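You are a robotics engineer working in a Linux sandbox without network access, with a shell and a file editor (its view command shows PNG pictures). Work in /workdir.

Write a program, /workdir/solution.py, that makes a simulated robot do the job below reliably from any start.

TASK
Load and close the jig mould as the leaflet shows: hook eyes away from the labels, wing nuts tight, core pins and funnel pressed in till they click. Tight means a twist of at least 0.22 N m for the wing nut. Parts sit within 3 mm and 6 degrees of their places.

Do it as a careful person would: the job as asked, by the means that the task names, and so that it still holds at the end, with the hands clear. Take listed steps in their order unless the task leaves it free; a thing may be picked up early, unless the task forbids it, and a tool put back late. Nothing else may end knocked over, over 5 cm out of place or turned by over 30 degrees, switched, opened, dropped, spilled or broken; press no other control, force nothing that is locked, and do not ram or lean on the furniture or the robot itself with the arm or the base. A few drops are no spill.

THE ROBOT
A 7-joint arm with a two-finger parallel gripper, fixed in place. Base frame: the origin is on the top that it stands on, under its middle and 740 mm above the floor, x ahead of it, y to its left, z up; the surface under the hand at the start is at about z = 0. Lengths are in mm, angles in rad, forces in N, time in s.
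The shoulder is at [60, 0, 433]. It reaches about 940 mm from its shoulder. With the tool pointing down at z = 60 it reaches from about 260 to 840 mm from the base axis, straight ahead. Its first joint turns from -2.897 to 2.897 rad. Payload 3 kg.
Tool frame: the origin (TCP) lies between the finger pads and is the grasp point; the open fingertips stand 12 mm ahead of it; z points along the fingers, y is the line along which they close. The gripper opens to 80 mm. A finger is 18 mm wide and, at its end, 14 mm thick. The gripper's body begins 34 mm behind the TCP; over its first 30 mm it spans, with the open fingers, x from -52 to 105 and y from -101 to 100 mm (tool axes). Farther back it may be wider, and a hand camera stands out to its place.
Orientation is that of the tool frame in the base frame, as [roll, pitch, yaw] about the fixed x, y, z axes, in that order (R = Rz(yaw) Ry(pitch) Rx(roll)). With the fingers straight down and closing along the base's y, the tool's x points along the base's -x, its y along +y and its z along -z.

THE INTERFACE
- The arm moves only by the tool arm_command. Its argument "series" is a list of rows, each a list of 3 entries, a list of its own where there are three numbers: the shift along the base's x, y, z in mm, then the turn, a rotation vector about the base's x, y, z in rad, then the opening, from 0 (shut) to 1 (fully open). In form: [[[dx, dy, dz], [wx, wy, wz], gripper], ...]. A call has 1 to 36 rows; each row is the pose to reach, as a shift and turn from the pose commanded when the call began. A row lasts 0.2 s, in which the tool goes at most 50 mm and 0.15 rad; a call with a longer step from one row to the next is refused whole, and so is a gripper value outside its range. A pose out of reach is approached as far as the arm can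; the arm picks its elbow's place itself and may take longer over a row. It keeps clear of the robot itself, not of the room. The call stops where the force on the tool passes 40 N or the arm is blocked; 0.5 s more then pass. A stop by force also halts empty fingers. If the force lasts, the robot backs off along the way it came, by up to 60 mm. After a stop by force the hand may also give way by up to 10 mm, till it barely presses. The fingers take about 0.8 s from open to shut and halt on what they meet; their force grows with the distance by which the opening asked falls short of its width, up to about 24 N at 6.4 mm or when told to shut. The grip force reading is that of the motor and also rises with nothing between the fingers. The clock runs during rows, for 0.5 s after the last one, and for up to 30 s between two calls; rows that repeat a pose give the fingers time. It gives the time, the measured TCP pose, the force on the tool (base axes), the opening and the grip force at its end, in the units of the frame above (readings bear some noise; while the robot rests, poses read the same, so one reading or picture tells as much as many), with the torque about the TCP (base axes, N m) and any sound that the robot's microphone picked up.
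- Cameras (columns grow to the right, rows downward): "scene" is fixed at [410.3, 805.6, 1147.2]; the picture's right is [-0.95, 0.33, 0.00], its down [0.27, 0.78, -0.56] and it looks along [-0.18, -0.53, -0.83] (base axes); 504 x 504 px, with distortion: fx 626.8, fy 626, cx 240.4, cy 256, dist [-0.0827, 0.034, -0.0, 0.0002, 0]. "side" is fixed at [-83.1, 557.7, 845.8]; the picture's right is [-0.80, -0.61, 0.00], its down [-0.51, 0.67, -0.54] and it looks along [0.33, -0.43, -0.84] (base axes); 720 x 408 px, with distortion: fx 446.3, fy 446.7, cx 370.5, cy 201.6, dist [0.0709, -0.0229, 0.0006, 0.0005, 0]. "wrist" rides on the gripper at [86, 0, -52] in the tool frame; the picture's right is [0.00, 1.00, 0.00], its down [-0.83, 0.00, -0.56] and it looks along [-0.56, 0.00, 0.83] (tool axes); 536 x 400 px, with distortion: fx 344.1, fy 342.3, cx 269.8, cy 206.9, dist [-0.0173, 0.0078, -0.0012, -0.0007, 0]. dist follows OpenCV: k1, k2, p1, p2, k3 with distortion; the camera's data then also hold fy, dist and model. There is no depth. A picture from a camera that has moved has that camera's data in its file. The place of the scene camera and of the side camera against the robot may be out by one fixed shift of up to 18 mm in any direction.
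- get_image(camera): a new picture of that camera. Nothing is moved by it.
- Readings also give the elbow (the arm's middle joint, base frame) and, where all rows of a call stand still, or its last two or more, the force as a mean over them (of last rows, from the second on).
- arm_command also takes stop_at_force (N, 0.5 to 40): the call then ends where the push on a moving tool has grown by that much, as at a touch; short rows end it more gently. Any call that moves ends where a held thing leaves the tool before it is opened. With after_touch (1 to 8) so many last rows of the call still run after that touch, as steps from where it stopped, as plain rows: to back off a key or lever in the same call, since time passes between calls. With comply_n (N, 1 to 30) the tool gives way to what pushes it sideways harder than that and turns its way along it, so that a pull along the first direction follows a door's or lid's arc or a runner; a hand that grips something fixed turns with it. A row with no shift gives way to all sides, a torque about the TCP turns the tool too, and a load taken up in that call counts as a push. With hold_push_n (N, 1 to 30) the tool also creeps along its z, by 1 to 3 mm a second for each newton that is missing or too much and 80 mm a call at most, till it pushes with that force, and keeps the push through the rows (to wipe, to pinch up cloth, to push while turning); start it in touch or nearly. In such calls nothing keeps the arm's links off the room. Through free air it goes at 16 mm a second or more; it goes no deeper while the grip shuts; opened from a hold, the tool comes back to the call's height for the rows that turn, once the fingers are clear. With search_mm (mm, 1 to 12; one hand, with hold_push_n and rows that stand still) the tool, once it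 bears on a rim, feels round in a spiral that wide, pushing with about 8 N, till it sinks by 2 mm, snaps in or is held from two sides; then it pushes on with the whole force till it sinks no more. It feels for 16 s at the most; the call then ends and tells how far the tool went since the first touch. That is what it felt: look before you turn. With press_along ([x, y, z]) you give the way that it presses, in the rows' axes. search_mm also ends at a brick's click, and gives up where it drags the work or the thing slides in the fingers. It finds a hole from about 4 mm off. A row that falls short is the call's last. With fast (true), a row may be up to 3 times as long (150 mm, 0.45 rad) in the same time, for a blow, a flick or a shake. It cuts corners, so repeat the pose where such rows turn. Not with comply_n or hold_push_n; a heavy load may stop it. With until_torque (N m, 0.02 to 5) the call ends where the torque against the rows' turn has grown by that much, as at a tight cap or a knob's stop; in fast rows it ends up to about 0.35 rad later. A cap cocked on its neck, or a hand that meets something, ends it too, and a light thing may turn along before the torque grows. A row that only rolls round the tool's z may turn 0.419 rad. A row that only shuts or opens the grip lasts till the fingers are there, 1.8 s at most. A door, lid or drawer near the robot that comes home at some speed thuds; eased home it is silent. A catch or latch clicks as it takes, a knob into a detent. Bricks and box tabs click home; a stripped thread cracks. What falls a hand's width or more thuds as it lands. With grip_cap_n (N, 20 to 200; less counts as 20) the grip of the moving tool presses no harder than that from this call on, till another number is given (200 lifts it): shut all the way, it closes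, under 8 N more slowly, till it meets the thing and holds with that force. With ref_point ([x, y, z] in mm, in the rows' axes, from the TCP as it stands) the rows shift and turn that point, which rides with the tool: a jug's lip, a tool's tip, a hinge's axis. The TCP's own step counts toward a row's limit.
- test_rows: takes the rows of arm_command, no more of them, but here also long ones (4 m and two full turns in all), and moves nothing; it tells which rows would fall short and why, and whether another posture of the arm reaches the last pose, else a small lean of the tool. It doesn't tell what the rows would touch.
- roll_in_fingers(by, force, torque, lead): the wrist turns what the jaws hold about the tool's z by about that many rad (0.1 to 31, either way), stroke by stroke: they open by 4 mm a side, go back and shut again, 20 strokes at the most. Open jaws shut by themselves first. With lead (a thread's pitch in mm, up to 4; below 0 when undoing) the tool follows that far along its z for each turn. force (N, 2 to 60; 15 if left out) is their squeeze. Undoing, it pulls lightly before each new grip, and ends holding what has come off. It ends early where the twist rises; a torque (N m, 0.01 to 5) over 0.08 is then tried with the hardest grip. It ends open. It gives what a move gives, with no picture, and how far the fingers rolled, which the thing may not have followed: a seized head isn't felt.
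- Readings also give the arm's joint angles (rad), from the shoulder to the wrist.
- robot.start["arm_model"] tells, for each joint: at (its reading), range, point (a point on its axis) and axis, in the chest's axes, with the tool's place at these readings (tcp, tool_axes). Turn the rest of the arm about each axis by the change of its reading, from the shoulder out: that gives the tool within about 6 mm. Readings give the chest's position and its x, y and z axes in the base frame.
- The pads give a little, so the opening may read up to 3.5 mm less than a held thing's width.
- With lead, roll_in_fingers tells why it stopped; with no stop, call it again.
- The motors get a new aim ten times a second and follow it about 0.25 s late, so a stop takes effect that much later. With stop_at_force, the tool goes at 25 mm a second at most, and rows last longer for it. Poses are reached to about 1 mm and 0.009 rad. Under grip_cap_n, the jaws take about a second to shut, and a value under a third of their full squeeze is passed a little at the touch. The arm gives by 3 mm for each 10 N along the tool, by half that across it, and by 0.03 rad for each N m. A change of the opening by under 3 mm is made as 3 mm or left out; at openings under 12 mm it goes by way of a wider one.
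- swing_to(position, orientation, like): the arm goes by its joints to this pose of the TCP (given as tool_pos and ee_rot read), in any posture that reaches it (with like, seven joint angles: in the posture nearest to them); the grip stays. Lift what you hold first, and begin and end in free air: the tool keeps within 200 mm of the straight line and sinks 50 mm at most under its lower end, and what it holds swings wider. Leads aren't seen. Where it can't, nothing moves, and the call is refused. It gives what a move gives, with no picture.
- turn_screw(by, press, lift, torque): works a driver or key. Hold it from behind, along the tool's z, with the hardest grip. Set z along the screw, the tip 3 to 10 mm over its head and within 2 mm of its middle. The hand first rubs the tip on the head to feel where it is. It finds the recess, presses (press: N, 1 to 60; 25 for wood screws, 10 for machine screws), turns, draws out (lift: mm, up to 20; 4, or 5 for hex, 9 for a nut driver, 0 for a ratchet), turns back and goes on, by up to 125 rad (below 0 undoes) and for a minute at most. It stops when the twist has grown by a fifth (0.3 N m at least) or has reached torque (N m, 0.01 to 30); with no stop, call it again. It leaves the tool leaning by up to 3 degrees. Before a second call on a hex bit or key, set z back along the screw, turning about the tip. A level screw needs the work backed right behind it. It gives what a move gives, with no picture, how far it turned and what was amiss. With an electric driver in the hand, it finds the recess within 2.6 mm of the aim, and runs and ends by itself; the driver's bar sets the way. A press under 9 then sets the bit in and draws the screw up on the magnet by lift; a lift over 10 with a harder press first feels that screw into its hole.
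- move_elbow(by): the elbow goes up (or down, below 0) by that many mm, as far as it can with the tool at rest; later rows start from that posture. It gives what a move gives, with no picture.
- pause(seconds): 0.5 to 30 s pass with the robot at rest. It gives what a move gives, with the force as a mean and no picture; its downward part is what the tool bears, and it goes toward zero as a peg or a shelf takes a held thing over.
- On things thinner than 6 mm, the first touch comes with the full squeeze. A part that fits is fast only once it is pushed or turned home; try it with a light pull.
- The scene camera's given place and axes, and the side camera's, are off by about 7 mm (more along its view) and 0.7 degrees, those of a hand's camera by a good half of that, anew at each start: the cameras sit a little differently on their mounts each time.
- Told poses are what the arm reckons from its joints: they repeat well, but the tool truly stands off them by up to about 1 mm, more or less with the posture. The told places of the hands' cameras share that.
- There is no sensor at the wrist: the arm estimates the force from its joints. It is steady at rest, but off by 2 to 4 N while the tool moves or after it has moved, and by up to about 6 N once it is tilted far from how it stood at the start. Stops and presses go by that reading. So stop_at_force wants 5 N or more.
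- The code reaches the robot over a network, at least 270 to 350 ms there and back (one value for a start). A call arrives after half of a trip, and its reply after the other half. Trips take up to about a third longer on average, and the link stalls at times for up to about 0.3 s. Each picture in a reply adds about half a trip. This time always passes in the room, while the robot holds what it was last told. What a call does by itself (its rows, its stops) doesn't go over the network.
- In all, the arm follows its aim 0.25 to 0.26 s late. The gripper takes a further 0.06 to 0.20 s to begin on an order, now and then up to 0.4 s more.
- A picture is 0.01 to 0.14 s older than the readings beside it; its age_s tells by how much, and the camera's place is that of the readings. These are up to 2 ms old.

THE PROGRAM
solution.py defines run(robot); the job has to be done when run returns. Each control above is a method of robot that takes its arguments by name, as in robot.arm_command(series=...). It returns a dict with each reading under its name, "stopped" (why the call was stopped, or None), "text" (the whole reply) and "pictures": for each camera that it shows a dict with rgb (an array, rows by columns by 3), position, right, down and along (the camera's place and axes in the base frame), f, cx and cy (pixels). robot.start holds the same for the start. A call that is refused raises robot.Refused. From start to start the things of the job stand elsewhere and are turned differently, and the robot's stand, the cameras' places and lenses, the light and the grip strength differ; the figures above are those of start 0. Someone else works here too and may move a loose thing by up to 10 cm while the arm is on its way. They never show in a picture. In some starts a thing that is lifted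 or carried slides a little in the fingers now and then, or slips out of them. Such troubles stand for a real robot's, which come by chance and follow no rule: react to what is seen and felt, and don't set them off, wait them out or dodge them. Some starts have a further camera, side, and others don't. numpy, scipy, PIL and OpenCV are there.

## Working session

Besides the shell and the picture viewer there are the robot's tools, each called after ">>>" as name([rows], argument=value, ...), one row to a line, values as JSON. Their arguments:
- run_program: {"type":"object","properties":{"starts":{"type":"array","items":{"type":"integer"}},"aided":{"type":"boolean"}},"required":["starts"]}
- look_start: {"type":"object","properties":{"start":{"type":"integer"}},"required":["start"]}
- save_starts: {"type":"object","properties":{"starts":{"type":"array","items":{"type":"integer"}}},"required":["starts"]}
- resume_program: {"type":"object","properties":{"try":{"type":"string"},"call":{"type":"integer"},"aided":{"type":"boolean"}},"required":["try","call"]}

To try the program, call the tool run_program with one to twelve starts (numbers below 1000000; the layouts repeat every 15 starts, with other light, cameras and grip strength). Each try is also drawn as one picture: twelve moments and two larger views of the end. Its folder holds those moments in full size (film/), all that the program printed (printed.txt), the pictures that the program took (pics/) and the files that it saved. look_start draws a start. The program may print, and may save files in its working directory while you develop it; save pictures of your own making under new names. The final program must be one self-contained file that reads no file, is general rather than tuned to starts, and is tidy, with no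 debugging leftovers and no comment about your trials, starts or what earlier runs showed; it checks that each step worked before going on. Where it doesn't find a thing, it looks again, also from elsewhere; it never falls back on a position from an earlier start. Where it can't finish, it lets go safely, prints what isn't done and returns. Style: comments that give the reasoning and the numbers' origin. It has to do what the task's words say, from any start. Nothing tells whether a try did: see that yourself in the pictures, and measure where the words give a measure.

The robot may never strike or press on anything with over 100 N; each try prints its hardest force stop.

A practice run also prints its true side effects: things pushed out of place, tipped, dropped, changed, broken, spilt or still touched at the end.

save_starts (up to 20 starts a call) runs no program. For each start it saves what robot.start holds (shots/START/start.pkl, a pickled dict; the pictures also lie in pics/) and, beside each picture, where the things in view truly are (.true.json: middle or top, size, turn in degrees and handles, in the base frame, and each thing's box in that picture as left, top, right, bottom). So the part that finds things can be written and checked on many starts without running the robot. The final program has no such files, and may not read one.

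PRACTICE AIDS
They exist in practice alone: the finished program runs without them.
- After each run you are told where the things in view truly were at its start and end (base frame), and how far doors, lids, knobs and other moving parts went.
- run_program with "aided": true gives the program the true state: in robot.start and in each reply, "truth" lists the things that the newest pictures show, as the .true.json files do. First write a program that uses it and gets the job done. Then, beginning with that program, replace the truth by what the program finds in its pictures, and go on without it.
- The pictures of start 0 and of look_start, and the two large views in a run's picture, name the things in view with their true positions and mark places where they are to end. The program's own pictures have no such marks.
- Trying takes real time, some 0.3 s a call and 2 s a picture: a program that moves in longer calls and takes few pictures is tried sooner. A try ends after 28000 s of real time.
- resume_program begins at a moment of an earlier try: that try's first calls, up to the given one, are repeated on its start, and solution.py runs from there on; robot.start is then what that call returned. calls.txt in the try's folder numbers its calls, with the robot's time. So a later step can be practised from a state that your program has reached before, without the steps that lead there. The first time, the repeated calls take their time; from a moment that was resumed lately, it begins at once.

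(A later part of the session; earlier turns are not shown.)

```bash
        arm, entry = self.arm, ENTRY[thing.shape]
        top = apply(thing.place, spot)
        arm.rise(top[2] + 12 + entry + 4)
        arm.grip(opening)
        over = self.hands.stand_over(top + (0, 0, 12 + entry + 4), entry + 4)
        arm.go(at_height(over, arm.height), over, step=15)
        arm.lower(top[2] + 12 - 3, step=1.3)
        if arm.height - 12 - top[2] < entry - 1.5:
            arm.press(force, 8)
        proud = arm.height - 12 - top[2]
        arm.ease()
        arm.rise(arm.height + 25, step=12)
        return proud

''')
cut(G,'''        """The task allows 3 mm''','''    # --- screwing''','''        """The seats leave a part 2 mm of play at most; the camera's error adds about 1 mm."""
        off = self.inspect(thing)
        if off is None or np.linalg.norm(off[:3, 3]) > 3.1 or abs(yaw_of(off)) > 0.1:
            raise Trouble(f"the {thing.name} does not lie in its place")
        return off

    def put_insert(self, thing, seat):
        arm, bench = self.arm, self.bench
        self.hands.bring(seat, 13)
        self.sink(thing, seat)
        if self.hands.above(seat) > 6.5:
            raise Trouble("the insert does not go into its pocket")
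        arm.press(12, 4)
        self.hands.check_hold(bench.look())
        along = thing.place[:3, 1]
        if abs(along[2]) > 0.04:  # one end has met the rim and tipped it between the pads: draw that end off
            arm.press(8, 0, between(arm.place, [shifted(arm.place, *-2.5 * np.sign(along[2]) * along[:2])], 1))
        self.hands.let_go(seat, 3.2)  # no wider: the next insert is only 16 mm away

    def settle_insert(self, thing):
        proud = self.push_home(thing, (0, -8, 18), 12, 28)
        if proud > 0.8:  # it sits askew in its pocket
            proud = max(self.push_home(thing, (0, y, 18), 12, 28) for y in (24, -24))
        if proud > 1.5:
            raise Trouble("the insert does not go down")
        thing.seat = thing.seat @ pose(*self.confirm(thing)[:2, 3])

    def put_hook(self, thing, seat):
        # The fingertips land on the insert's rim, and the hook drops the last 4 mm into its recess.
        self.hands.bring(seat, 9)
        self.arm.lower(self.arm.height - 9)
        self.hands.let_go(seat, 11)

    def put_dowel(self, thing, seat):
        seat = self.hands.bring(seat, 16)
        self.sink(thing, seat)
        self.arm.press(20, 8)
        if self.hands.above(seat) > 9:
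            raise Trouble("the dowel does not go into its hole")
        self.hands.let_go(seat, 9)

    def settle_dowel(self, thing):
        if abs(self.push_home(thing, (0, 0, 40), 0, 30)) > 1.5:
            raise Trouble("the dowel does not go down")

    def put_cover(self, thing, seat):
        self.hands.bring(seat, 31)
        self.arm.lower(self.arm.height - 34, force=7)
        self.arm.press(8, 8, comply_n=2)
        if self.hands.above(seat) > 15:
            raise Trouble("the cover does not go over the dowels")
        self.hands.let_go(seat, 16)

    def settle_cover(self, thing):
        if self.push_home(thing, (0, BOSS_Y, 31), 8, 20) > 1.8:
            raise Trouble("the cover does not go down")
        self.confirm(thing)

    def put_washer(self, thing, seat):
        seat = self.hands.bring(seat, 21)
        self.sink(thing, seat)
        if self.hands.above(seat) > 14:
            raise Trouble("the washer does not go onto its stud")
        self.hands.let_go(seat, 12)

    def put_nut(self, thing, seat):
        arm = self.arm
        seat = self.hands.bring(seat, 13)
        self.sink(thing, seat)
        arm.press(10, 4)
        low, _ = self.wrist_range()
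        self.twist(max(low, -1.0), 0.1)
        # A nut on its thread cannot be lifted.
        if not arm.lower(arm.height + 7, force=7) or not self.hands.holds():
            raise Trouble("the wing nut does not take the thread")
        self.bench.seat(thing, inverse(self.bench.mould.place) @ arm.place @ self.bench.in_hand)
        self.bench.held = None
        arm.grip(50)

    def put_snap(self, thing, seat):
        arm, hands, entry = self.arm, self.hands, ENTRY[thing.shape]
        seat = hands.bring(seat, entry + 4)
        arm.lower(arm.height - entry - 7)
        arm.press(20, 5, search_mm=4)
        arm.press(18, 4)
        if hands.above(seat) > (3 if arm.clicked else entry - 1.5):
            raise Trouble(f"the {thing.name} does not go into its hole")
        hands.let_go(seat, 12)

    def settle_snap(self, thing):
        """If it has not clicked in the fingers, or was let fall into its hole, the fingertips press it on."""
        for force in (28, 30):
            if not self.arm.clicked or thing.trials:
                proud = self.push_home(thing, (0, 0, thing.shape.top), 12 if thing.shape is FUNNEL else 0, force)
                if self.arm.clicked and abs(proud) < 3:
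                    return
        if not self.arm.clicked or thing.trials:
            raise Trouble(f"the {thing.name} did not click home")

''')
sub(G,'''                try:
                    bench.travel(at_height(there, CARRY), [there])
                    break
                except NoWay:
                    continue
''','''                with contextlib.suppress(NoWay):
                    bench.travel(at_height(there, CARRY), [there])
                    break
''')
cut(G,'''        self.bench.survey(self.wanted)''','''    def put_rack_back''','''        self.survey()
        self.tints = self.read_labels()

    def load_insert(self, pocket):
        self.install(self.tints[pocket] + " insert", pose(POCKETS[pocket], 0, INSERT_Z))

    def load_hook(self, pocket):
        insert = self.bench.seated(self.tints[pocket] + " insert")[0]
        self.install("hook", insert.seat @ pose(-0.3, -3, HOOK_Z - INSERT_Z))

    def check_hook(self, pocket):
        """A part that fell may have knocked a hook out, and the cover will hide that."""
        bench = self.bench
        hooks = [hook for hook in bench.seated("hook") if abs(hook.seat[0, 3] - POCKETS[pocket]) < 10]
        if hooks and any(thing.fallen for thing in bench.seated("hook") + bench.seated("dowel")):
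            bench.travel_over(hooks[0])
            try:
                self.confirm(hooks[0])
            except Trouble:
                bench.lose(hooks.pop())
        if not hooks:
            self.load_hook(pocket)

''')
sub(G,"self.hands.draw_mould(self.bench.mould.home[:2, 3], 15)","self.hands.draw_mould(self.bench.mould.home[:2, 3], 30)")
cut(G,'''                *[(f"dowel {k + 1}"''','''                # The studs stand''','''                *[(f"dowel {k + 1}", install, "dowel", pose(x, DOWEL_Y, DOWEL_Z)) for k, x in enumerate(ENDS)],
                *[(f"checking hook {k + 1}", self.check_hook, k) for k in range(4)],
                ("the cover", install, "cover", pose(z=COVER_Z)),
                ("drawing the mould out", self.draw_mould_out),
                *[(f"washer {k + 1}", install, "washer", pose(x, STUD_Y, TOP_Z)) for k, x in enumerate(ENDS)],
                ("wing nut 1", install, "wing nut", pose(ENDS[0], STUD_Y, NUT_Z)),
''')
sub(G,"NUT_Z), self.put_nut)","NUT_Z))")
sub(G,"TOP_Z), self.put_pin)\n                  for k","TOP_Z)) for k")
sub(G,"FUNNEL_Z), self.put_funnel)","FUNNEL_Z))")
cut(G,'''    def give_up''',None,'''    def give_up(self):
        """Leave nothing in the hand: if the load cannot go back, it is set down where it is."""
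        arm = self.arm
        try:
            self.empty_hand()
            self.bench.climb()
        except (Trouble, arm.robot.Refused):
            if self.hands.holds():
                arm.lower(12)
                arm.grip(arm.width + 10)
                arm.command(between(arm.place, [shifted(arm.place, z=50)], 15))


def run(robot):
    job, undone = Job(robot), []
    steps = job.steps()
    for number, (name, method, *arguments) in enumerate(steps):
        try:
            job.persist(method, *arguments)
        except Trouble as trouble:
            print(f"Gave up on {name}: {trouble}.")
            if method in (job.put_rack_back, job.draw_mould_out, job.put_mould_back):  # the rest may go without these
                undone.append(name)
                continue
            undone += [step[0] for step in steps[number:]]
            job.give_up()
            break
    print(f"Not done: {', '.join(undone)}." if undone else "The mould is loaded and closed.")
''')
sub('src/e_bench.py',"self.seat, self.fallen, self.astray = None, False, False","self.seat, self.fallen, self.astray = None, False, False\n        self.trials = 0  # how often it was sought since it was last picked up")
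sub('src/e_bench.py','''    def free_spots''','''    def travel_over(self, thing):
        """Stand above a part in the mould, with the fingers closing along the mould or as nearly so as may be."""
        self.arm.rise(CARRY)
        overs = [hand(*thing.middle[:2], CARRY, yaw_of(self.mould.place) + half + aside)
                 for aside in (0, 0.5, -0.5) for half in (-PI / 2, PI / 2)]
        for over in sorted(overs[:2], key=lambda over: np.linalg.norm(turn_between(self.arm.place, over))) + overs[2:]:
            with contextlib.suppress(NoWay):
                return self.travel(over)
        raise NoWay(f"no way to look at the {thing.name}")

    def free_spots''')
E
python e3.py; cd ..; dev/build.sh; python -c "import solution"; python -m pyflakes solution.py 2>&1 | head; grep -n "self.wanted\|dead_ends\|\.lift()" solution.py
```

```text
python3.13: No module named pyflakes
```

```bash
cd /workdir && ls && ls dev src && wc -l src/* && cat dev/dbg.py && cat dev/build.sh dev/res.sh dev/lg.sh dev/off.py dev/drop.py
```

```text
dev
log.txt
pics
runs
shots
solution.py
src
start0
view
dev:
base0.py
base1.py
build.sh
cal.pk
cam.py
ctl.py
d5.py
dbg.py
drop.py
e1.py
e2.py
e3.py
ed.py
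ev.sh
fit2.py
fit3.py
fit4.py
fit5.py
fitbase.py
fitbase2.py
geo.py
kin.py
leaf.py
lg.sh
log.txt
mont.py
off.py
off2.py
off3.py
res.sh
seg.sh
t1.py
t10.py
t11.py
t12.py
t13.py
t14.py
t15.py
t16.py
t17.py
t18.py
t19.py
t2.py
t20.py
t21.py
t22.py
t23.py
t24.py
t25.py
t26.py
t27.py
t28.py
t29.py
t3.py
t30.py
t4.py
t5.py
t6.py
t7.py
t8.py
t9.py
t_prec.py
t_tour.py
topng.py
tour.py
vz.py
x0.npy
x1.npy

src:
a_geometry.py
b_shapes.py
c_vision.py
d_arm.py
e_bench.py
f_hands.py
g_job.py
   177 src/a_geometry.py
   206 src/b_shapes.py
   384 src/c_vision.py
   255 src/d_arm.py
   425 src/e_bench.py
   452 src/f_hands.py
   494 src/g_job.py
  2393 total


# ---- development only
import pickle as _pk, time as _tm, functools as _ft, traceback as _tb
np.set_printoptions(precision=2, suppress=True, linewidth=200)
_LOG = open('log.txt', 'w'); _S = dict(n=0, calls=0, truth=[], job=None, t0=_tm.process_time(), w0=_tm.time())
def L(*a): print(f"[{_S['calls']}]", *a, file=_LOG, flush=True)
def P6(T): return np.r_[T[:3, 3], np.degrees(Rotation.from_matrix(T[:3, :3]).as_euler('xyz'))].round(1)
_TN = {'mould base': 'mould base', 'cover': 'mould cover', 'hook': 'heavy jig hook', 'dowel': 'dowel pin', 'washer': 'thick washer', 'wing nut': 'wing nut'}
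_H = {'mould base': 31.5, 'cover': 15.8, 'hook': 1.1, 'dowel': 20, 'washer': 4, 'wing nut': 10.5}
def vs(thing):
    c = apply(thing.place, [0, 0, _H.get(thing.name, 9)])
    T = [t for t in _S['truth'] if t['name'] == _TN.get(thing.name, 'cavity insert' if 'insert' in thing.name else '')]
    if not T: return ''
    t = min(T, key=lambda t: np.linalg.norm(c - t['centre']))
    return f"err {(c - t['centre']).round(1)} {np.degrees(wrapped(yaw_of(thing.place) - np.radians(t['yaw']))) if thing.name in KINDS and KINDS[thing.name].period else 0:.1f}"
class _Robot:
    def __init__(s, r): s.r = r; s.start = r.start; s.Refused = r.Refused
    def __getattr__(s, name):
        f = getattr(s.r, name)
        def call(**k):
            _S['calls'] += 1; r = f(**k)
            if r.get('truth'): _S['truth'] = r['truth']
            if name == 'arm_command':
                o = {a: b for a, b in k.items() if a not in ('series', 'press_along')}
                x = [w for w in ('heard', 'left the tool', 'out of reach') if w in r['text']]
                if o.keys() - {'until_torque'} or x or r['stopped'] or np.hypot(*r['force'][:2]) > 10:
                    L('   cmd', o, 'z', round(r['tool_pos'][2] + _S['job'].arm.error[2], 1), 'F', r['force'], 'T', r['torque'][2], 'w', r['width'], (r['stopped'] or '')[:60], *[r['text'][r['text'].index(w):][:30].split('\n')[0] for w in x])
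                if 'left the tool' in r['text'] and _S['job'].bench.held: L('!! DROP', _S['job'].bench.held.name, 'at', r['tool_pos'], 't', r['time_s'], r['text'][r['text'].find('heard'):][:60] if 'heard' in r['text'] else '')
            if name == 'swing_to': L('   swing', r['joint angles'])
            if name == 'test_rows' and 'short' in r['text'] and TESTS: L('   test', len(k['series']), r['text'][:330].replace('\n', ' '))
            return r
        return call
def _wrap(cls, name, after=None, before=None):
    f = getattr(cls, name)
    @_ft.wraps(f)
    def g(self, *a, **k):
        if before: before(self, *a, **k)
        r = f(self, *a, **k)
        if after: after(self, r, *a, **k)
        return r
    setattr(cls, name, g)
def _look(b, v, without=None):
    _S['n'] += 1
    c = dict(v.picture, tool=v.tool, width=v.opening, mount=b.mount, wood=b.wood, truth=_S['truth'], call=_S['calls'], in_hand=b.in_hand,
             things=[(t.name, t.place, t.seat, t is b.held, t is without) for t in b.things])
    _pk.dump(c, open(f"v{_S['n']:03d}.pkl", 'wb'))
_wrap(Bench, 'look', _look)
def _survey(b, r, wanted):
    L('survey', len(b.views), 'views; mount', P6(inverse(TOLD_MOUNT) @ b.mount), 'strangers', len(b.strangers), 'cpu', round(_tm.process_time() - _S['t0']))
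    L('   ', '; '.join(f"{t.name} {t.place[0,3]:.0f},{t.place[1,3]:.0f},{np.degrees(yaw_of(t.place)):.0f}" for t in b.things if t.seat is None))
_wrap(Bench, 'survey', _survey)
_wrap(Bench, 'measure', lambda b, r, t, *a: L(f" v{_S['n']} measure", t.name, r, vs(t)))
_wrap(Bench, 'fit_mould', lambda b, r, v: L(f" v{_S['n']} mould", round(r, 2), b.mould.place[:3, 3], round(np.degrees(yaw_of(b.mould.place)), 2)))
_wrap(Bench, 'measure_held', lambda b, r, v: L(f" v{_S['n']} held", round(r, 2), P6(b.in_hand @ _S['job'].hands.grip.place), vs(b.held)))
_wrap(Hands, 'pick', lambda h, r, t, g: L(' picked', t.name, P6(g.place), 'w', h.arm.width, 'q', h.arm.joints))
_wrap(Hands, 'let_go', None, lambda h, s, m: L(' let go at', round(h.above(s), 1)))
_wrap(Job, 'push_home', lambda j, r, *a: L(' pushed', round(r[0], 1), r[1]))
_wrap(Job, 'inspect', lambda j, r, t: L(f" v{_S['n']} inspect", None if r is None else P6(r), vs(t)))
_wrap(Job, 'measure_nut', lambda j, r, t: L(f" v{_S['n']} nut gap", round(r, 2), round(np.degrees(yaw_of(t.place))), vs(t)))
_wrap(Job, 'leave_nut', lambda j, r, t, a: L(f" stroke {(a - yaw_of(j.arm.place) + .3) % (2 * PI) - .3:.1f} borne {r:.2f} w {_S['w']}"), lambda j, *a: _S.update(w=j.arm.width))
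_wrap(Hands, 'draw_mould', None, lambda h, g, n: L(' draw to', g))
_wrap(Hands, 'put_back', None, lambda h: L(' put back'))
_wrap(Job, 'wrist_range', lambda j, r: L(' range', np.array(r)))
_wrap(Bench, 'follow', lambda b, r, t, *a: L(f" v{_S['n']} follow", t.name, P6(t.place), vs(t)))
_wrap(Hands, 'slide', lambda h, r, t, s, *a: L(' slid', t.name, np.array(s), r), lambda h, t, s, *a: L(' slide', t.name, P6(t.place), np.array(s)))
_SH = {k: v for k, v in globals().items() if isinstance(v, Shape)}
class _P(_pk.Pickler):
    def persistent_id(s, o):
        if isinstance(o, Shape): return next(k for k, v in _SH.items() if v is o)
        if isinstance(o, _Robot): return 'robot'
        if isinstance(o, View): return 'view'
        if isinstance(o, (Job, Arm, Bench, Hands)): return type(o).__name__
        if isinstance(o, (Thing, Chain, Grip)):
            if id(o) in s.seen: return ('ref', id(o))
            s.seen[id(o)] = o; return ('obj', id(o), type(o).__name__, o.__dict__)
def _save(job, k):
    with open(f'state_{k:02d}.pk', 'wb') as f:
        p = _P(f); p.seen = {}
        p.dump(dict(step=k, call=_S['calls'], n=_S['n'], parts=[{a: b for a, b in o.__dict__.items() if a != 'reading'} for o in (job, job.arm, job.bench, job.hands)]))
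def _load(job, robot):
    import io, base64, zlib
    seen = {}
    class U(_pk.Unpickler):
        def persistent_load(s, i):
            if isinstance(i, str): return {**_SH, 'robot': robot, 'view': None, 'Job': job, 'Arm': job.arm, 'Bench': job.bench, 'Hands': job.hands}[i]
            if i[0] == 'obj':
                seen[i[1]] = o = object.__new__(globals()[i[2]]); o.__dict__.update(i[3])
            return seen[i[1]]
    d = U(io.BytesIO(zlib.decompress(base64.b64decode(STATE)))).load()
    for o, p in zip((job, job.arm, job.bench, job.hands), d['parts']): o.__dict__.update(p)
    job.bench.views = []; _S.update(calls=d['call'], n=d['n']); return d['step']
_steps = Job.steps
def _logged(job):
    first = _load(job, job.arm.robot) if STATE else 0
    def step(k, name, method, *a):
        if k != _S.get('k'): _save(job, k)
        _S['k'] = k; L('==', k, name, 't', job.arm.reading['time_s'], 'cpu', round(_tm.process_time() - _S['t0']), 'wall', round(_tm.time() - _S['w0']), _tm.strftime('%H:%M') if k < 1 else '')
        method(*a)
    S = [(s[0], step, k, *s) for k, s in enumerate(_steps(job))]
    return [s for s in S[first:STOP] if s[2] not in SKIP]
Job.steps = _logged
_persist = Job.persist
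def _go_on(job, *a):
    if not GO_ON: return _persist(job, *a)
    try: _persist(job, *a)
    except Exception as e:
        L('!! FAILED', repr(e), _tb.format_exc()[-500:] if not isinstance(e, Trouble) else '')
        try: job.empty_hand()
        except Exception as e: L('!! FAILED to empty', repr(e)); job.bench.held = None
Job.persist = _go_on
_chain = Chain.__init__
Chain.__init__ = lambda c, start: None if STATE else _chain(c, start)
_wrap(Job, '__init__', lambda j, r, *a: _S.update(job=j))
_run, _print = run, print
def print(*a, **k):
    if 'file' in k: _print(*a, **k)
    elif _S['job'] and _S['calls'] and isinstance(_S['job'].arm.robot, _Robot): L('!!', *a)
    else: _print(*a, **k)
def run(robot):
    try: _run(_Robot(robot))
    except Exception: print(_tb.format_exc()[-900:])
STOP, STATE, SKIP, TESTS, GO_ON = None, None, (), False, False
#!/bin/bash
cd /workdir; cat src/*.py "$@" > solution.py
#!/bin/bash
# usage: res.sh rundir step [extra python line]   -> builds solution.py for resume and prints the call number
cd /workdir; f=$(ls -d runs/$1* | head -1); st=$(find $f -name "state_$(printf %02d $2).pk")
dev/build.sh dev/dbg.py
python - "$st" >> solution.py <<'P'
import sys,zlib,base64
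print('STATE =',repr(base64.b64encode(zlib.compress(open(sys.argv[1],'rb').read())).decode()))
P
echo "$3" >> solution.py; echo $f; grep -h "== $2 " $(find $f -name log.txt)
#!/bin/bash
# lg.sh [run prefix] : compact log
cd /workdir; d=$(ls -d runs/$1* | tail -1); echo $d
sed -e 's/stopped in row \([0-9]*\): the force on the tool changed.*/TOUCH\1/; s/stopped in row \([0-9]*\): the force on the tool passed.*/LIMIT\1/; s/stop_at_force/sf/; s/hold_push_n/hp/; s/[{}'"'"']//g; s/  */ /g; s/\[ /[/g; s/ \]/]/g' $d/log.txt | cut -c1-${W:-150}
"""offline job from a saved state, with a robot that only follows the chain model"""
from vz import *
import zlib,base64
class R:
    class Refused(Exception): pass
    start=dict(width=80.)
    def test_rows(s,series): return dict(text='')
def job_of(run,step):
    f=glob.glob(f'/workdir/runs/{run}*/state_{step:02d}.pk')[0]
    S.STATE=base64.b64encode(zlib.compress(open(f,'rb').read())); r=R(); j=Job(r); S._load(j,r)
    T=hand(400,0,CARRY,0); ch=j.arm.chain
    st=pickle.load(open('/workdir/shots/0/start.pkl','rb')); p0=read(st)
    q,_=ch.follow(st['joint angles'],arc(to_polar(p0),to_polar(T)))
    j.arm.reading=dict(tool_pos=T[:3,3],ee_rot=Rotation.from_matrix(T[:3,:3]).as_euler('xyz'),width=80.,time_s=0,force=[0,0,0]); j.arm.reading['joint angles']=q[0]; j.arm.error=np.zeros(3)
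    return j
def top(j,extra=(),k=.9,text=''):
    im=np.full((int(1150*k),int(900*k),3),255,np.uint8); px=lambda p:(int((p[0]+120)*k),int((420-p[1])*k))
    def bx(B,col):
        for m,a,b,c in B:
            P=np.array([px(m+i*a+l*b+n*c) for i in(-1,1) for l in(-1,1) for n in(-1,1)]); cv2.polylines(im,[cv2.convexHull(P)],True,col,1)
    bx(STAND,(170,170,170)); bx(j.bench.strangers,(200,200,255))
    for t in j.bench.things: bx(moved(t.place,t.shape.boxes),(0,0,0))
    for B in extra: bx(B,(0,0,255))
    cv2.putText(im,text,(3,14),0,.5,0); return im
def _drop(job, name, where):
    import random
    arm, bench, hands = job.arm, job.bench, job.hands
    rng = random.Random(_S['calls'])
    plan = hands.come_over(hands.plans(bench.loose(name)))
    if not plan: return L('!! no plan')
    hands.pick(*plan); hands.lift()
    goal = bench.mould.place @ pose(rng.uniform(-90, 90), rng.uniform(-10, 30))
    if where == 'table':
        for _ in range(300):
            goal = bench.mould.place @ pose(rng.uniform(-330, 330), rng.uniform(-60, 150))
            if to_polar(goal)[0] > 270 and gap(moved(goal, boxes((-45, 45, -45, 45, 0, 20))), np.vstack([bench.obstacles(), bench.strangers])) > 5: break
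    az = to_polar(goal)[1]
    goal = hand(*goal[:2, 3], CARRY, az + PI * (to_polar(goal)[0] < 300) + rng.uniform(-.5, .5))
    d = rng.choice([0, 10, 30]) * np.array([np.sin(az), -np.cos(az)]) * rng.choice([-1, 1])
    bench.travel(shifted(goal, *-3 * d))
    rows = [[[*(d * k).tolist(), 0.], [0, 0, 0], 0. if k < 2 else min(1., (arm.width + 25) / 80)] for k in range(1, 6)]
    arm.reading = arm.robot.arm_command(series=rows); arm.opening = arm.width
    bench.things.remove(bench.held); bench.held = None
    L('DROPPED', name, where, goal[:2, 3].round(), 'v', np.hypot(*d) * 5, 'views from', _S['n'] + 1)
    bench.views_round(goal[:3, 3]); bench.arm.go(at_height(arm.place, CARRY))
def _drop_steps(job):
    return [('survey', job.find_parts)] + [(n, _drop, job, n, w) for n, w in DROPS]
_steps = _drop_steps
Job.survey = None
GO_ON, TRIES = True, 1
DROPS = [('hook', 'table'), ('hook', 'mould'), ('dowel', 'table'), ('dowel', 'mould'), ('core pin', 'table'), ('core pin', 'mould'), ('funnel', 'table'),
         ('wing nut', 'table'), ('wing nut', 'mould'), ('core pin', 'table'), ('core pin', 'table'), ('hook', 'table'), ('hook', 'mould'), ('washer', 'mould'), ('red insert', 'mould'), ('blue insert', 'mould')]
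```

```bash
cd /workdir && cat src/g_job.py
```

```text
# ----------------------------------------------------------------------------------------------
# The job
# ----------------------------------------------------------------------------------------------

# Heights of the parts' origins once they are seated.
INSERT_Z, HOOK_Z, DOWEL_Z, COVER_Z, TOP_Z, NUT_Z, FUNNEL_Z = 18, 33.6, 14, 36.2, 46.2, 54.2, 67.5
PITCH = 1.25  # of the M8 studs
TRIES = 8  # for each step
PARTS = {"cover": 1, **{tint + " insert": 1 for tint in INSERT_TINTS},
         "funnel": 1, "core pin": 4, "wing nut": 2, "washer": 2, "hook": 4, "dowel": 2}
# How far a part is still above its seat when it begins to enter its hole, or goes onto its stud.
ENTRY = {INSERT: 8, HOOK: 3.5, DOWEL: 12, COVER: 17, WASHER: 17, NUT: 11, PIN: 9, FUNNEL: 12}


class Job:
    def __init__(self, robot):
        self.arm = Arm(robot)
        self.bench = Bench(robot, self.arm)
        self.hands = Hands(self.arm, self.bench)
        self.tints = None
        self.ways = {INSERT: (self.put_insert, self.settle_insert), HOOK: (self.put_hook, self.confirm),
                     DOWEL: (self.put_dowel, self.settle_dowel), COVER: (self.put_cover, self.settle_cover),
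                     WASHER: (self.put_washer, self.confirm), NUT: (self.put_nut, None),
                     PIN: (self.put_snap, self.settle_snap), FUNNEL: (self.put_snap, self.settle_snap)}

    def survey(self):
        self.arm.grip(80)
        self.bench.survey({name: count - len(self.bench.seated(name)) for name, count in PARTS.items()})

    def read_labels(self):
        """The inserts' tints in the order of the pockets: each goes to the label of its hue."""
        bench = self.bench
        grey = np.array(TINTS["grey"][:2])
        hues = np.zeros((len(POCKETS), 2))
        for view in bench.views:
            for k, x in enumerate(POCKETS):
                colour = view.colour(apply(bench.mould.place, dots(x + np.arange(-15, 16, 3), LABEL_Y + np.array([-3.5, 3.5]), 26)))
                hues[k] += 0 if colour is None else chroma(colour) - bench.wood - grey
        return max(itertools.permutations(INSERT_TINTS),
                   key=lambda order: np.sum(unit(hues) * unit([TINTS[tint][:2] - grey for tint in order])))

    def persist(self, method, *arguments):
        """Do a step. Where it goes wrong: put the load down, look round if something has moved, and begin it again."""
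        trouble = None
        for _ in range(TRIES):
            try:
                if trouble:
                    print(f"Trying again: {trouble}.")
                    self.empty_hand()
                if isinstance(trouble, Lost):
                    self.survey()
                return method(*arguments)
            except (Trouble, self.arm.robot.Refused) as error:
                trouble = error
        raise Trouble(trouble)

    def empty_hand(self):
        arm, bench = self.arm, self.bench
        if bench.held:
            arm.grip(0)
            if self.hands.holds():
                self.hands.put_back()
            else:
                bench.lose(bench.held)
        arm.ease()
        if arm.width > arm.opening + 0.3:
            arm.grip(arm.width + 6)
        arm.rise(CARRY)

    def choose(self, name, seat):
        """A part for the seat and a grip on it, with the hand above it; no grip if it has fallen into the seat."""
        bench, hands = self.bench, self.hands
        for _ in range(7):
            parts = bench.loose(name)
            if not parts:
                raise Lost(f"no {name} is in sight")
            parts = [part for part in parts if part.fallen][:1] or parts  # it may lie in the way
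            first = parts[0]
            if first.astray:
                bench.find_again(first)
                if self.lies_in(first, seat):
                    return first, None
            plan = hands.come_over(hands.plans(parts, seat))
            if plan:
                return plan
            if first.shape is HOOK and not first.fallen:
                hands.make_room(bench.loose("rack")[0], parts, seat)
            elif first.shape is INSERT and not first.fallen or not hands.rearrange(first, seat):
                if first.shape not in TOUCHES or first.shape.foot(first.place) > 2 or first.place[2, 2] < 0.95:
                    break
                hands.make_room(first, [first], seat)
        raise NoWay(f"no way to the {name}")

    def lies_in(self, thing, seat):
        """Whether a part that was let fall has found its way in, so that a push will do. That is tried twice."""
        off = inverse(self.bench.mould.place @ seat) @ thing.place
        thing.trials += 1
        return (thing.shape is not NUT and thing.trials < 3 and np.hypot(*off[:2, 3]) < 2.8 and off[2, 2] > 0.98
                and off[2, 3] < ENTRY[thing.shape] - 1.5 and (thing.shape in ANY_TURN or abs(yaw_of(off)) < 0.09))

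    def install(self, name, seat):
        """Fetch a part, put it in, and settle and check it there."""
        thing, grip = self.choose(name, seat)
        put_in, settle_in = self.ways[thing.shape]
        if grip:
            self.hands.pick(thing, grip)
            self.arm.clicked, thing.trials = False, 0
        try:
            if grip:
                put_in(thing, seat)
            else:
                self.bench.seat(thing, seat)
                self.bench.travel_over(thing)
            if settle_in:
                settle_in(thing)
        except Trouble:
            if thing.seat is not None:
                self.bench.lose(thing)
            raise
        self.hands.mishaps.clear()

    def sink(self, thing, seat):
        """Lower the load till it bears. If that is on the rim, feel for the way in."""
        arm, hands = self.arm, self.hands
        arm.lower(arm.height - hands.above(seat) - 3, 1.3)
        if hands.above(seat) > ENTRY[thing.shape] - 1.5:
            arm.press(14, 5, search_mm=3)

    def push_home(self, thing, spot, opening, force):
        """Press on a spot of a seated part with the fingertips, unless it stands on the rim. Gives how far it is proud."""
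        arm, entry = self.arm, ENTRY[thing.shape]
        top = apply(thing.place, spot)
        arm.rise(top[2] + 12 + entry + 4)
        arm.grip(opening)
        over = self.hands.stand_over(top + (0, 0, 12 + entry + 4), entry + 4)
        arm.go(at_height(over, arm.height), over, step=15)
        arm.lower(top[2] + 12 - 3, step=1.3)
        if arm.height - 12 - top[2] < entry - 1.5:
            arm.press(force, 8)
        proud = arm.height - 12 - top[2]
        arm.ease()
        arm.rise(arm.height + 25, step=12)
        return proud

    def inspect(self, thing):
        """Look at a part in the mould. Gives its pose in its seat's frame, or None if it is not there."""
        arm, bench = self.arm, self.bench
        arm.rise(thing.place[2, 3] + thing.shape.top + 45)
        arm.grip(70)
        view = bench.look(without=thing)
        bench.measure_mould(view)
        twist = 0.2 * bool(KINDS[thing.name].period)
        place, support = view.locate(thing.shape, thing.place, 5, twist, [2, 2, 0.5, 0.01, 0.01, twist / 4])
        return inverse(thing.place) @ place if support > 0.4 else None

    def confirm(self, thing):
        """The seats leave a part 2 mm of play at most; the camera's error adds about 1 mm."""
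        off = self.inspect(thing)
        if off is None or np.linalg.norm(off[:3, 3]) > 3.1 or abs(yaw_of(off)) > 0.1:
            raise Trouble(f"the {thing.name} does not lie in its place")
        return off

    def put_insert(self, thing, seat):
        arm, bench = self.arm, self.bench
        self.hands.bring(seat, 13)
        self.sink(thing, seat)
        if self.hands.above(seat) > 6.5:
            raise Trouble("the insert does not go into its pocket")
        arm.press(12, 4)
        self.hands.check_hold(bench.look())
        along = thing.place[:3, 1]
        if abs(along[2]) > 0.04:  # one end has met the rim and tipped it between the pads: draw that end off
            arm.press(8, 0, between(arm.place, [shifted(arm.place, *-2.5 * np.sign(along[2]) * along[:2])], 1))
        self.hands.let_go(seat, 3.2)  # no wider: the next insert is only 16 mm away

    def settle_insert(self, thing):
        proud = self.push_home(thing, (0, -8, 18), 12, 28)
        if proud > 0.8:  # it sits askew in its pocket
            proud = max(self.push_home(thing, (0, y, 18), 12, 28) for y in (24, -24))
        if proud > 1.5:
            raise Trouble("the insert does not go down")
        thing.seat = thing.seat @ pose(*self.confirm(thing)[:2, 3])

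    def put_hook(self, thing, seat):
        # The fingertips land on the insert's rim, and the hook drops the last 4 mm into its recess.
        self.hands.bring(seat, 9)
        self.arm.lower(self.arm.height - 9)
        self.hands.let_go(seat, 11)

    def put_dowel(self, thing, seat):
        seat = self.hands.bring(seat, 16)
        self.sink(thing, seat)
        self.arm.press(20, 8)
        if self.hands.above(seat) > 9:
            raise Trouble("the dowel does not go into its hole")
        self.hands.let_go(seat, 9)

    def settle_dowel(self, thing):
        if abs(self.push_home(thing, (0, 0, 40), 0, 30)) > 1.5:
            raise Trouble("the dowel does not go down")

    def put_cover(self, thing, seat):
        self.hands.bring(seat, 31)
        self.arm.lower(self.arm.height - 34, force=7)
        self.arm.press(8, 8, comply_n=2)
        if self.hands.above(seat) > 15:
            raise Trouble("the cover does not go over the dowels")
        self.hands.let_go(seat, 16)

    def settle_cover(self, thing):
        if self.push_home(thing, (0, BOSS_Y, 31), 8, 20) > 1.8:
            raise Trouble("the cover does not go down")
        self.confirm(thing)

    def put_washer(self, thing, seat):
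        seat = self.hands.bring(seat, 21)
        self.sink(thing, seat)
        if self.hands.above(seat) > 14:
            raise Trouble("the washer does not go onto its stud")
        self.hands.let_go(seat, 12)

    def put_nut(self, thing, seat):
        arm = self.arm
        seat = self.hands.bring(seat, 13)
        self.sink(thing, seat)
        arm.press(10, 4)
        low, _ = self.wrist_range()
        self.twist(max(low, -1.0), 0.1)
        # A nut on its thread cannot be lifted.
        if not arm.lower(arm.height + 7, force=7) or not self.hands.holds():
            raise Trouble("the wing nut does not take the thread")
        self.bench.seat(thing, inverse(self.bench.mould.place) @ arm.place @ self.bench.in_hand)
        self.bench.held = None
        arm.grip(50)

    def put_snap(self, thing, seat):
        arm, hands, entry = self.arm, self.hands, ENTRY[thing.shape]
        seat = hands.bring(seat, entry + 4)
        arm.lower(arm.height - entry - 7)
        arm.press(20, 5, search_mm=4)
        arm.press(18, 4)
        if hands.above(seat) > (3 if arm.clicked else entry - 1.5):
            raise Trouble(f"the {thing.name} does not go into its hole")
        hands.let_go(seat, 12)

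    def settle_snap(self, thing):
        """If it has not clicked in the fingers, or was let fall into its hole, the fingertips press it on."""
        for force in (28, 30):
            if not self.arm.clicked or thing.trials:
                proud = self.push_home(thing, (0, 0, thing.shape.top), 12 if thing.shape is FUNNEL else 0, force)
                if self.arm.clicked and abs(proud) < 3:
                    return
        if not self.arm.clicked or thing.trials:
            raise Trouble(f"the {thing.name} did not click home")

    # --- screwing the wing nuts down

    def wrist_range(self):
        """How far the hand can turn on the spot, clockwise (below 0) and the other way."""
        arm, ends = self.arm, []
        obstacles = self.bench.obstacles()[len(STAND):]  # the robot itself is its controller's care
        for way in (-1, 1):
            angle = 0.0
            while abs(angle) < PI and gap(moved(spun(arm.place, angle + 0.1 * way), HAND), obstacles) > 8 \
                    and arm.chain.follow(arm.joints, [spun(arm.place, (angle + 0.1 * way) * k / 4) for k in (1, 2, 3, 4)])[1][0] < 0.8:
                angle += 0.1 * way
            good, bad = 0.0, angle + 0.1 * way
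            while abs(bad - good) > 0.11:
                if arm.reaches([spun(arm.place, angle / 2), spun(arm.place, angle + 0.06 * way)]):
                    good = angle
                else:
                    bad = angle
                angle = (good + bad) / 2
            ends.append(good)
        return ends

    def twist(self, angle, step, **options):
        count = int(np.ceil(abs(angle) / step)) or 1
        return self.arm.command([spun(self.arm.place, angle * k / count) for k in range(1, count + 1)], **options)

    def seat_nut(self, nut, z, yaw):
        mould = self.bench.mould.place
        nut.seat = pose(ENDS[int(nut.seat[0, 3] > 0)], STUD_Y, z - mould[2, 3], yaw - yaw_of(mould))
        nut.place = mould @ nut.seat

    def measure_nut(self, nut):
        """With the open hand round it: the nut's height over its washer; its pose is updated."""
        bench = self.bench
        view = bench.look(without=nut)
        bench.measure_mould(view)
        down = bench.mould.place @ pose(ENDS[int(nut.seat[0, 3] > 0)], STUD_Y, NUT_Z)
        guesses = []
        for yaw in np.arange(0, PI, 0.1):
            places = np.array([down @ pose(0, 0, z, yaw) for z in np.arange(-1.5, 10, 0.7)])
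            edges = view.visible_edges(NUT, places[6])
            scores = view.agreement(edges, places, 1.5) * len(edges)
            guesses.append((scores.max(), places[scores.argmax()]))
        guesses = sorted(guesses, key=lambda guess: -guess[0])[:6]
        fits = [view.fit(NUT, guess, [0.3, 0.3, 2, 0, 0, 0.1]) for _, guess in guesses]
        place, support = max(fits, key=lambda fit: (fit[1] - 0.2) * len(view.visible_edges(NUT, fit[0])))
        if support > 0.3:  # otherwise it is where the last stroke has left it
            self.seat_nut(nut, place[2, 3], yaw_of(place))
        return nut.seat[2, 3] - NUT_Z

    def go_to_nut(self, nut):
        """Stand round the nut with open fingers, at a height that holds its hub all the way down."""
        arm, bench = self.arm, self.bench
        if np.hypot(*(arm.place - nut.place)[:2, 3]) > 5:
            arm.rise(CARRY)
            arm.grip(50)
            for _, _, there in self.hands.seat_options(NUT, pose(*nut.seat[:2, 3], NUT_Z), hand(0, 0, 16, 0)):
                with contextlib.suppress(NoWay):
                    bench.travel(at_height(there, CARRY), [there])
                    break
            else:
                raise NoWay("no way to the wing nut")
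            bench.measure_mould(bench.look())
        over = hand(*nut.place[:2, 3], arm.height, yaw_of(arm.place))
        arm.trim(over)
        if arm.lower(bench.mould.place[2, 3] + NUT_Z + 16, step=4, force=7):
            raise Trouble("the fingers touched something by the wing nut")

    def take_nut(self, nut, low, high, every):
        """Turn the open hand back, square to the wings, and shut it. Gives how far it can then turn on.

        The pads hold the hub `every` half turn and the wings' tips in between.
        """
        arm = self.arm
        now = (low + high) / 2 + wrapped(yaw_of(arm.place) - (low + high) / 2)
        start = min(high, high + 0.3 - (high + 0.3 - yaw_of(nut.place)) % every)  # 0.3 rad off they still square it
        self.twist(start - now, 0.4)
        arm.trim(hand(*nut.place[:2, 3], self.bench.mould.place[2, 3] + NUT_Z + 16, yaw_of(arm.place)))
        if arm.grip(0) < 8:
            raise Trouble("the wing nut is not on its stud")
        return start - low

    def leave_nut(self, nut, first_yaw):
        """Open the hand after a stroke. Gives the twist that it bore: the reading's error stays while the arm rests."""
        arm = self.arm
        turned = (first_yaw - yaw_of(arm.place) + 0.3) % (2 * PI) - 0.3
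        self.seat_nut(nut, nut.place[2, 3] - turned * PITCH / (2 * PI), yaw_of(arm.place) + PI / 2 * (arm.width > 26))
        twist = arm.reading["torque"][2]
        arm.grip(50)
        return twist - arm.reading["torque"][2]

    def screw(self, end, tight):
        """Screw the nut on that stud down, till it is tight or only till it is 1.2 mm over its washer."""
        nut = min(self.bench.seated("wing nut"), key=lambda nut: abs(nut.seat[0, 3] - end))
        self.go_to_nut(nut)
        low, high = yaw_of(self.arm.place) + np.array(self.wrist_range())
        if high - low < 1.7:
            raise Trouble("no room to turn the wing nut")
        resisted = False
        for _ in range(20):
            over = self.measure_nut(nut)
            due = (over - (0.2 if tight else 1.2)) * 2 * PI / PITCH
            if due < 1.5 or (resisted and over < 2):
                break
            resisted = self.run_down(nut, due, low, high)
        else:
            raise Trouble("the wing nut does not go down")
        if tight:
            self.tighten(nut, low, high)

    def run_down(self, nut, due, low, high):
        """Turn the nut by that angle in up to four strokes. Tells whether it began to resist."""
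        for _ in range(4):
            angle, first_yaw = min(self.take_nut(nut, low, high, PI / 2), due, 5), yaw_of(self.arm.place)
            resisted = self.twist(-angle, 0.3, until_torque=0.45)
            self.leave_nut(nut, first_yaw)
            due -= angle
            if due < 0.6 or resisted:
                break
        return resisted

    def tighten(self, nut, low, high):
        """Turn till the twist rises, then on in small steps: a stop takes the load off, so it is read between them.

        The twist is read to about 0.08 N m, so 0.45 leaves a wide margin over the 0.22 that are asked.
        At over 1 N m the whole mould would turn on the table.
        """
        arm = self.arm
        for _ in range(12):
            room = self.take_nut(nut, low, high, PI if high - low > 4 else PI / 2)
            first_yaw, slack = yaw_of(arm.place), arm.reading["torque"][2]
            if self.twist(-min(room - 0.3, 3.5), 0.1, until_torque=0.4):
                while arm.reading["torque"][2] - slack < 0.7 and (first_yaw - yaw_of(arm.place) + 0.3) % (2 * PI) < room + 0.25:
                    if self.twist(-0.08, 0.08) or "out of reach" in arm.reading["text"]:
                        break
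            borne = self.leave_nut(nut, first_yaw)
            if self.measure_nut(nut) < 1.5 and borne > 0.45:
                return
        raise Trouble("the wing nut does not get tight")

    # --- the steps

    def find_parts(self):
        self.survey()
        self.tints = self.read_labels()

    def load_insert(self, pocket):
        self.install(self.tints[pocket] + " insert", pose(POCKETS[pocket], 0, INSERT_Z))

    def load_hook(self, pocket):
        insert = self.bench.seated(self.tints[pocket] + " insert")[0]
        self.install("hook", insert.seat @ pose(-0.3, -3, HOOK_Z - INSERT_Z))

    def check_hook(self, pocket):
        """A part that fell may have knocked a hook out, and the cover will hide that."""
        bench = self.bench
        hooks = [hook for hook in bench.seated("hook") if abs(hook.seat[0, 3] - POCKETS[pocket]) < 10]
        if hooks and any(thing.fallen for thing in bench.seated("hook") + bench.seated("dowel")):
            bench.travel_over(hooks[0])
            try:
                self.confirm(hooks[0])
            except Trouble:
                bench.lose(hooks.pop())
        if not hooks:
            self.load_hook(pocket)

    def put_rack_back(self):
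        for rack in self.bench.loose("rack"):
            for _ in range(3):
                if distance(rack.place, rack.home) > 20:
                    self.hands.slide(rack, (rack.home - rack.place)[:2, 3])
            if distance(rack.place, rack.home) > 40:
                raise Trouble("the rack does not go back to its place")

    def draw_mould_out(self):
        """The hand can turn right round a stud only from about 230 mm off the arm's axis. The cover has left room behind."""
        bench, mould = self.bench, self.bench.mould
        others = np.vstack([bench.obstacles(mould, *bench.seated()), bench.strangers])
        least, place = min(4, gap(moved(mould.place, BASE.boxes), others) - 0.5), mould.place
        while min(to_polar(place @ pose(x, STUD_Y))[0] for x in ENDS) < 233 and distance(place, mould.place) < 100:
            if gap(moved(place @ pose(y=5), BASE.boxes), others) < least:
                break
            place = place @ pose(y=5)
        self.hands.draw_mould(place[:2, 3], 7)

    def put_mould_back(self):
        self.hands.draw_mould(self.bench.mould.home[:2, 3], 30)

    def steps(self):
        """The job in the leaflet's order, as (name, method, arguments)."""
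        install = self.install
        return [("finding the parts", self.find_parts),
                *[(f"insert {k + 1}", self.load_insert, k) for k in range(4)],
                *[(f"hook {k + 1}", self.load_hook, k) for k in range(4)],
                ("putting the hooks' rack back", self.put_rack_back),
                *[(f"dowel {k + 1}", install, "dowel", pose(x, DOWEL_Y, DOWEL_Z)) for k, x in enumerate(ENDS)],
                *[(f"checking hook {k + 1}", self.check_hook, k) for k in range(4)],
                ("the cover", install, "cover", pose(z=COVER_Z)),
                ("drawing the mould out", self.draw_mould_out),
                *[(f"washer {k + 1}", install, "washer", pose(x, STUD_Y, TOP_Z)) for k, x in enumerate(ENDS)],
                ("wing nut 1", install, "wing nut", pose(ENDS[0], STUD_Y, NUT_Z)),
                # The studs stand outside the inserts that carry the cover, so one tight nut alone would tip it.
                ("running wing nut 1 down", self.screw, ENDS[0], False),
                ("wing nut 2", install, "wing nut", pose(ENDS[1], STUD_Y, NUT_Z)),
                ("tightening wing nut 2", self.screw, ENDS[1], True),
                ("tightening wing nut 1", self.screw, ENDS[0], True),
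                ("checking wing nut 2", self.screw, ENDS[1], True),
                ("putting the mould back", self.put_mould_back),
                *[(f"core pin {k + 1}", install, "core pin", pose(x + PIN_X, PIN_Y, TOP_Z)) for k, x in enumerate(POCKETS)],
                ("the funnel", install, "funnel", pose(0, BOSS_Y, FUNNEL_Z)),
                ("clearing the hand", self.bench.climb)]

    def give_up(self):
        """Leave nothing in the hand: if the load cannot go back, it is set down where it is."""
        arm = self.arm
        try:
            self.empty_hand()
            self.bench.climb()
        except (Trouble, arm.robot.Refused):
            if self.hands.holds():
                arm.lower(12)
                arm.grip(arm.width + 10)
                arm.command(between(arm.place, [shifted(arm.place, z=50)], 15))


def run(robot):
    job, undone = Job(robot), []
    steps = job.steps()
    for number, (name, method, *arguments) in enumerate(steps):
        try:
            job.persist(method, *arguments)
        except Trouble as trouble:
            print(f"Gave up on {name}: {trouble}.")
            if method in (job.put_rack_back, job.draw_mould_out, job.put_mould_back):  # the rest may go without these
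                undone.append(name)
                continue
            undone += [step[0] for step in steps[number:]]
            job.give_up()
            break
    print(f"Not done: {', '.join(undone)}." if undone else "The mould is loaded and closed.")
```

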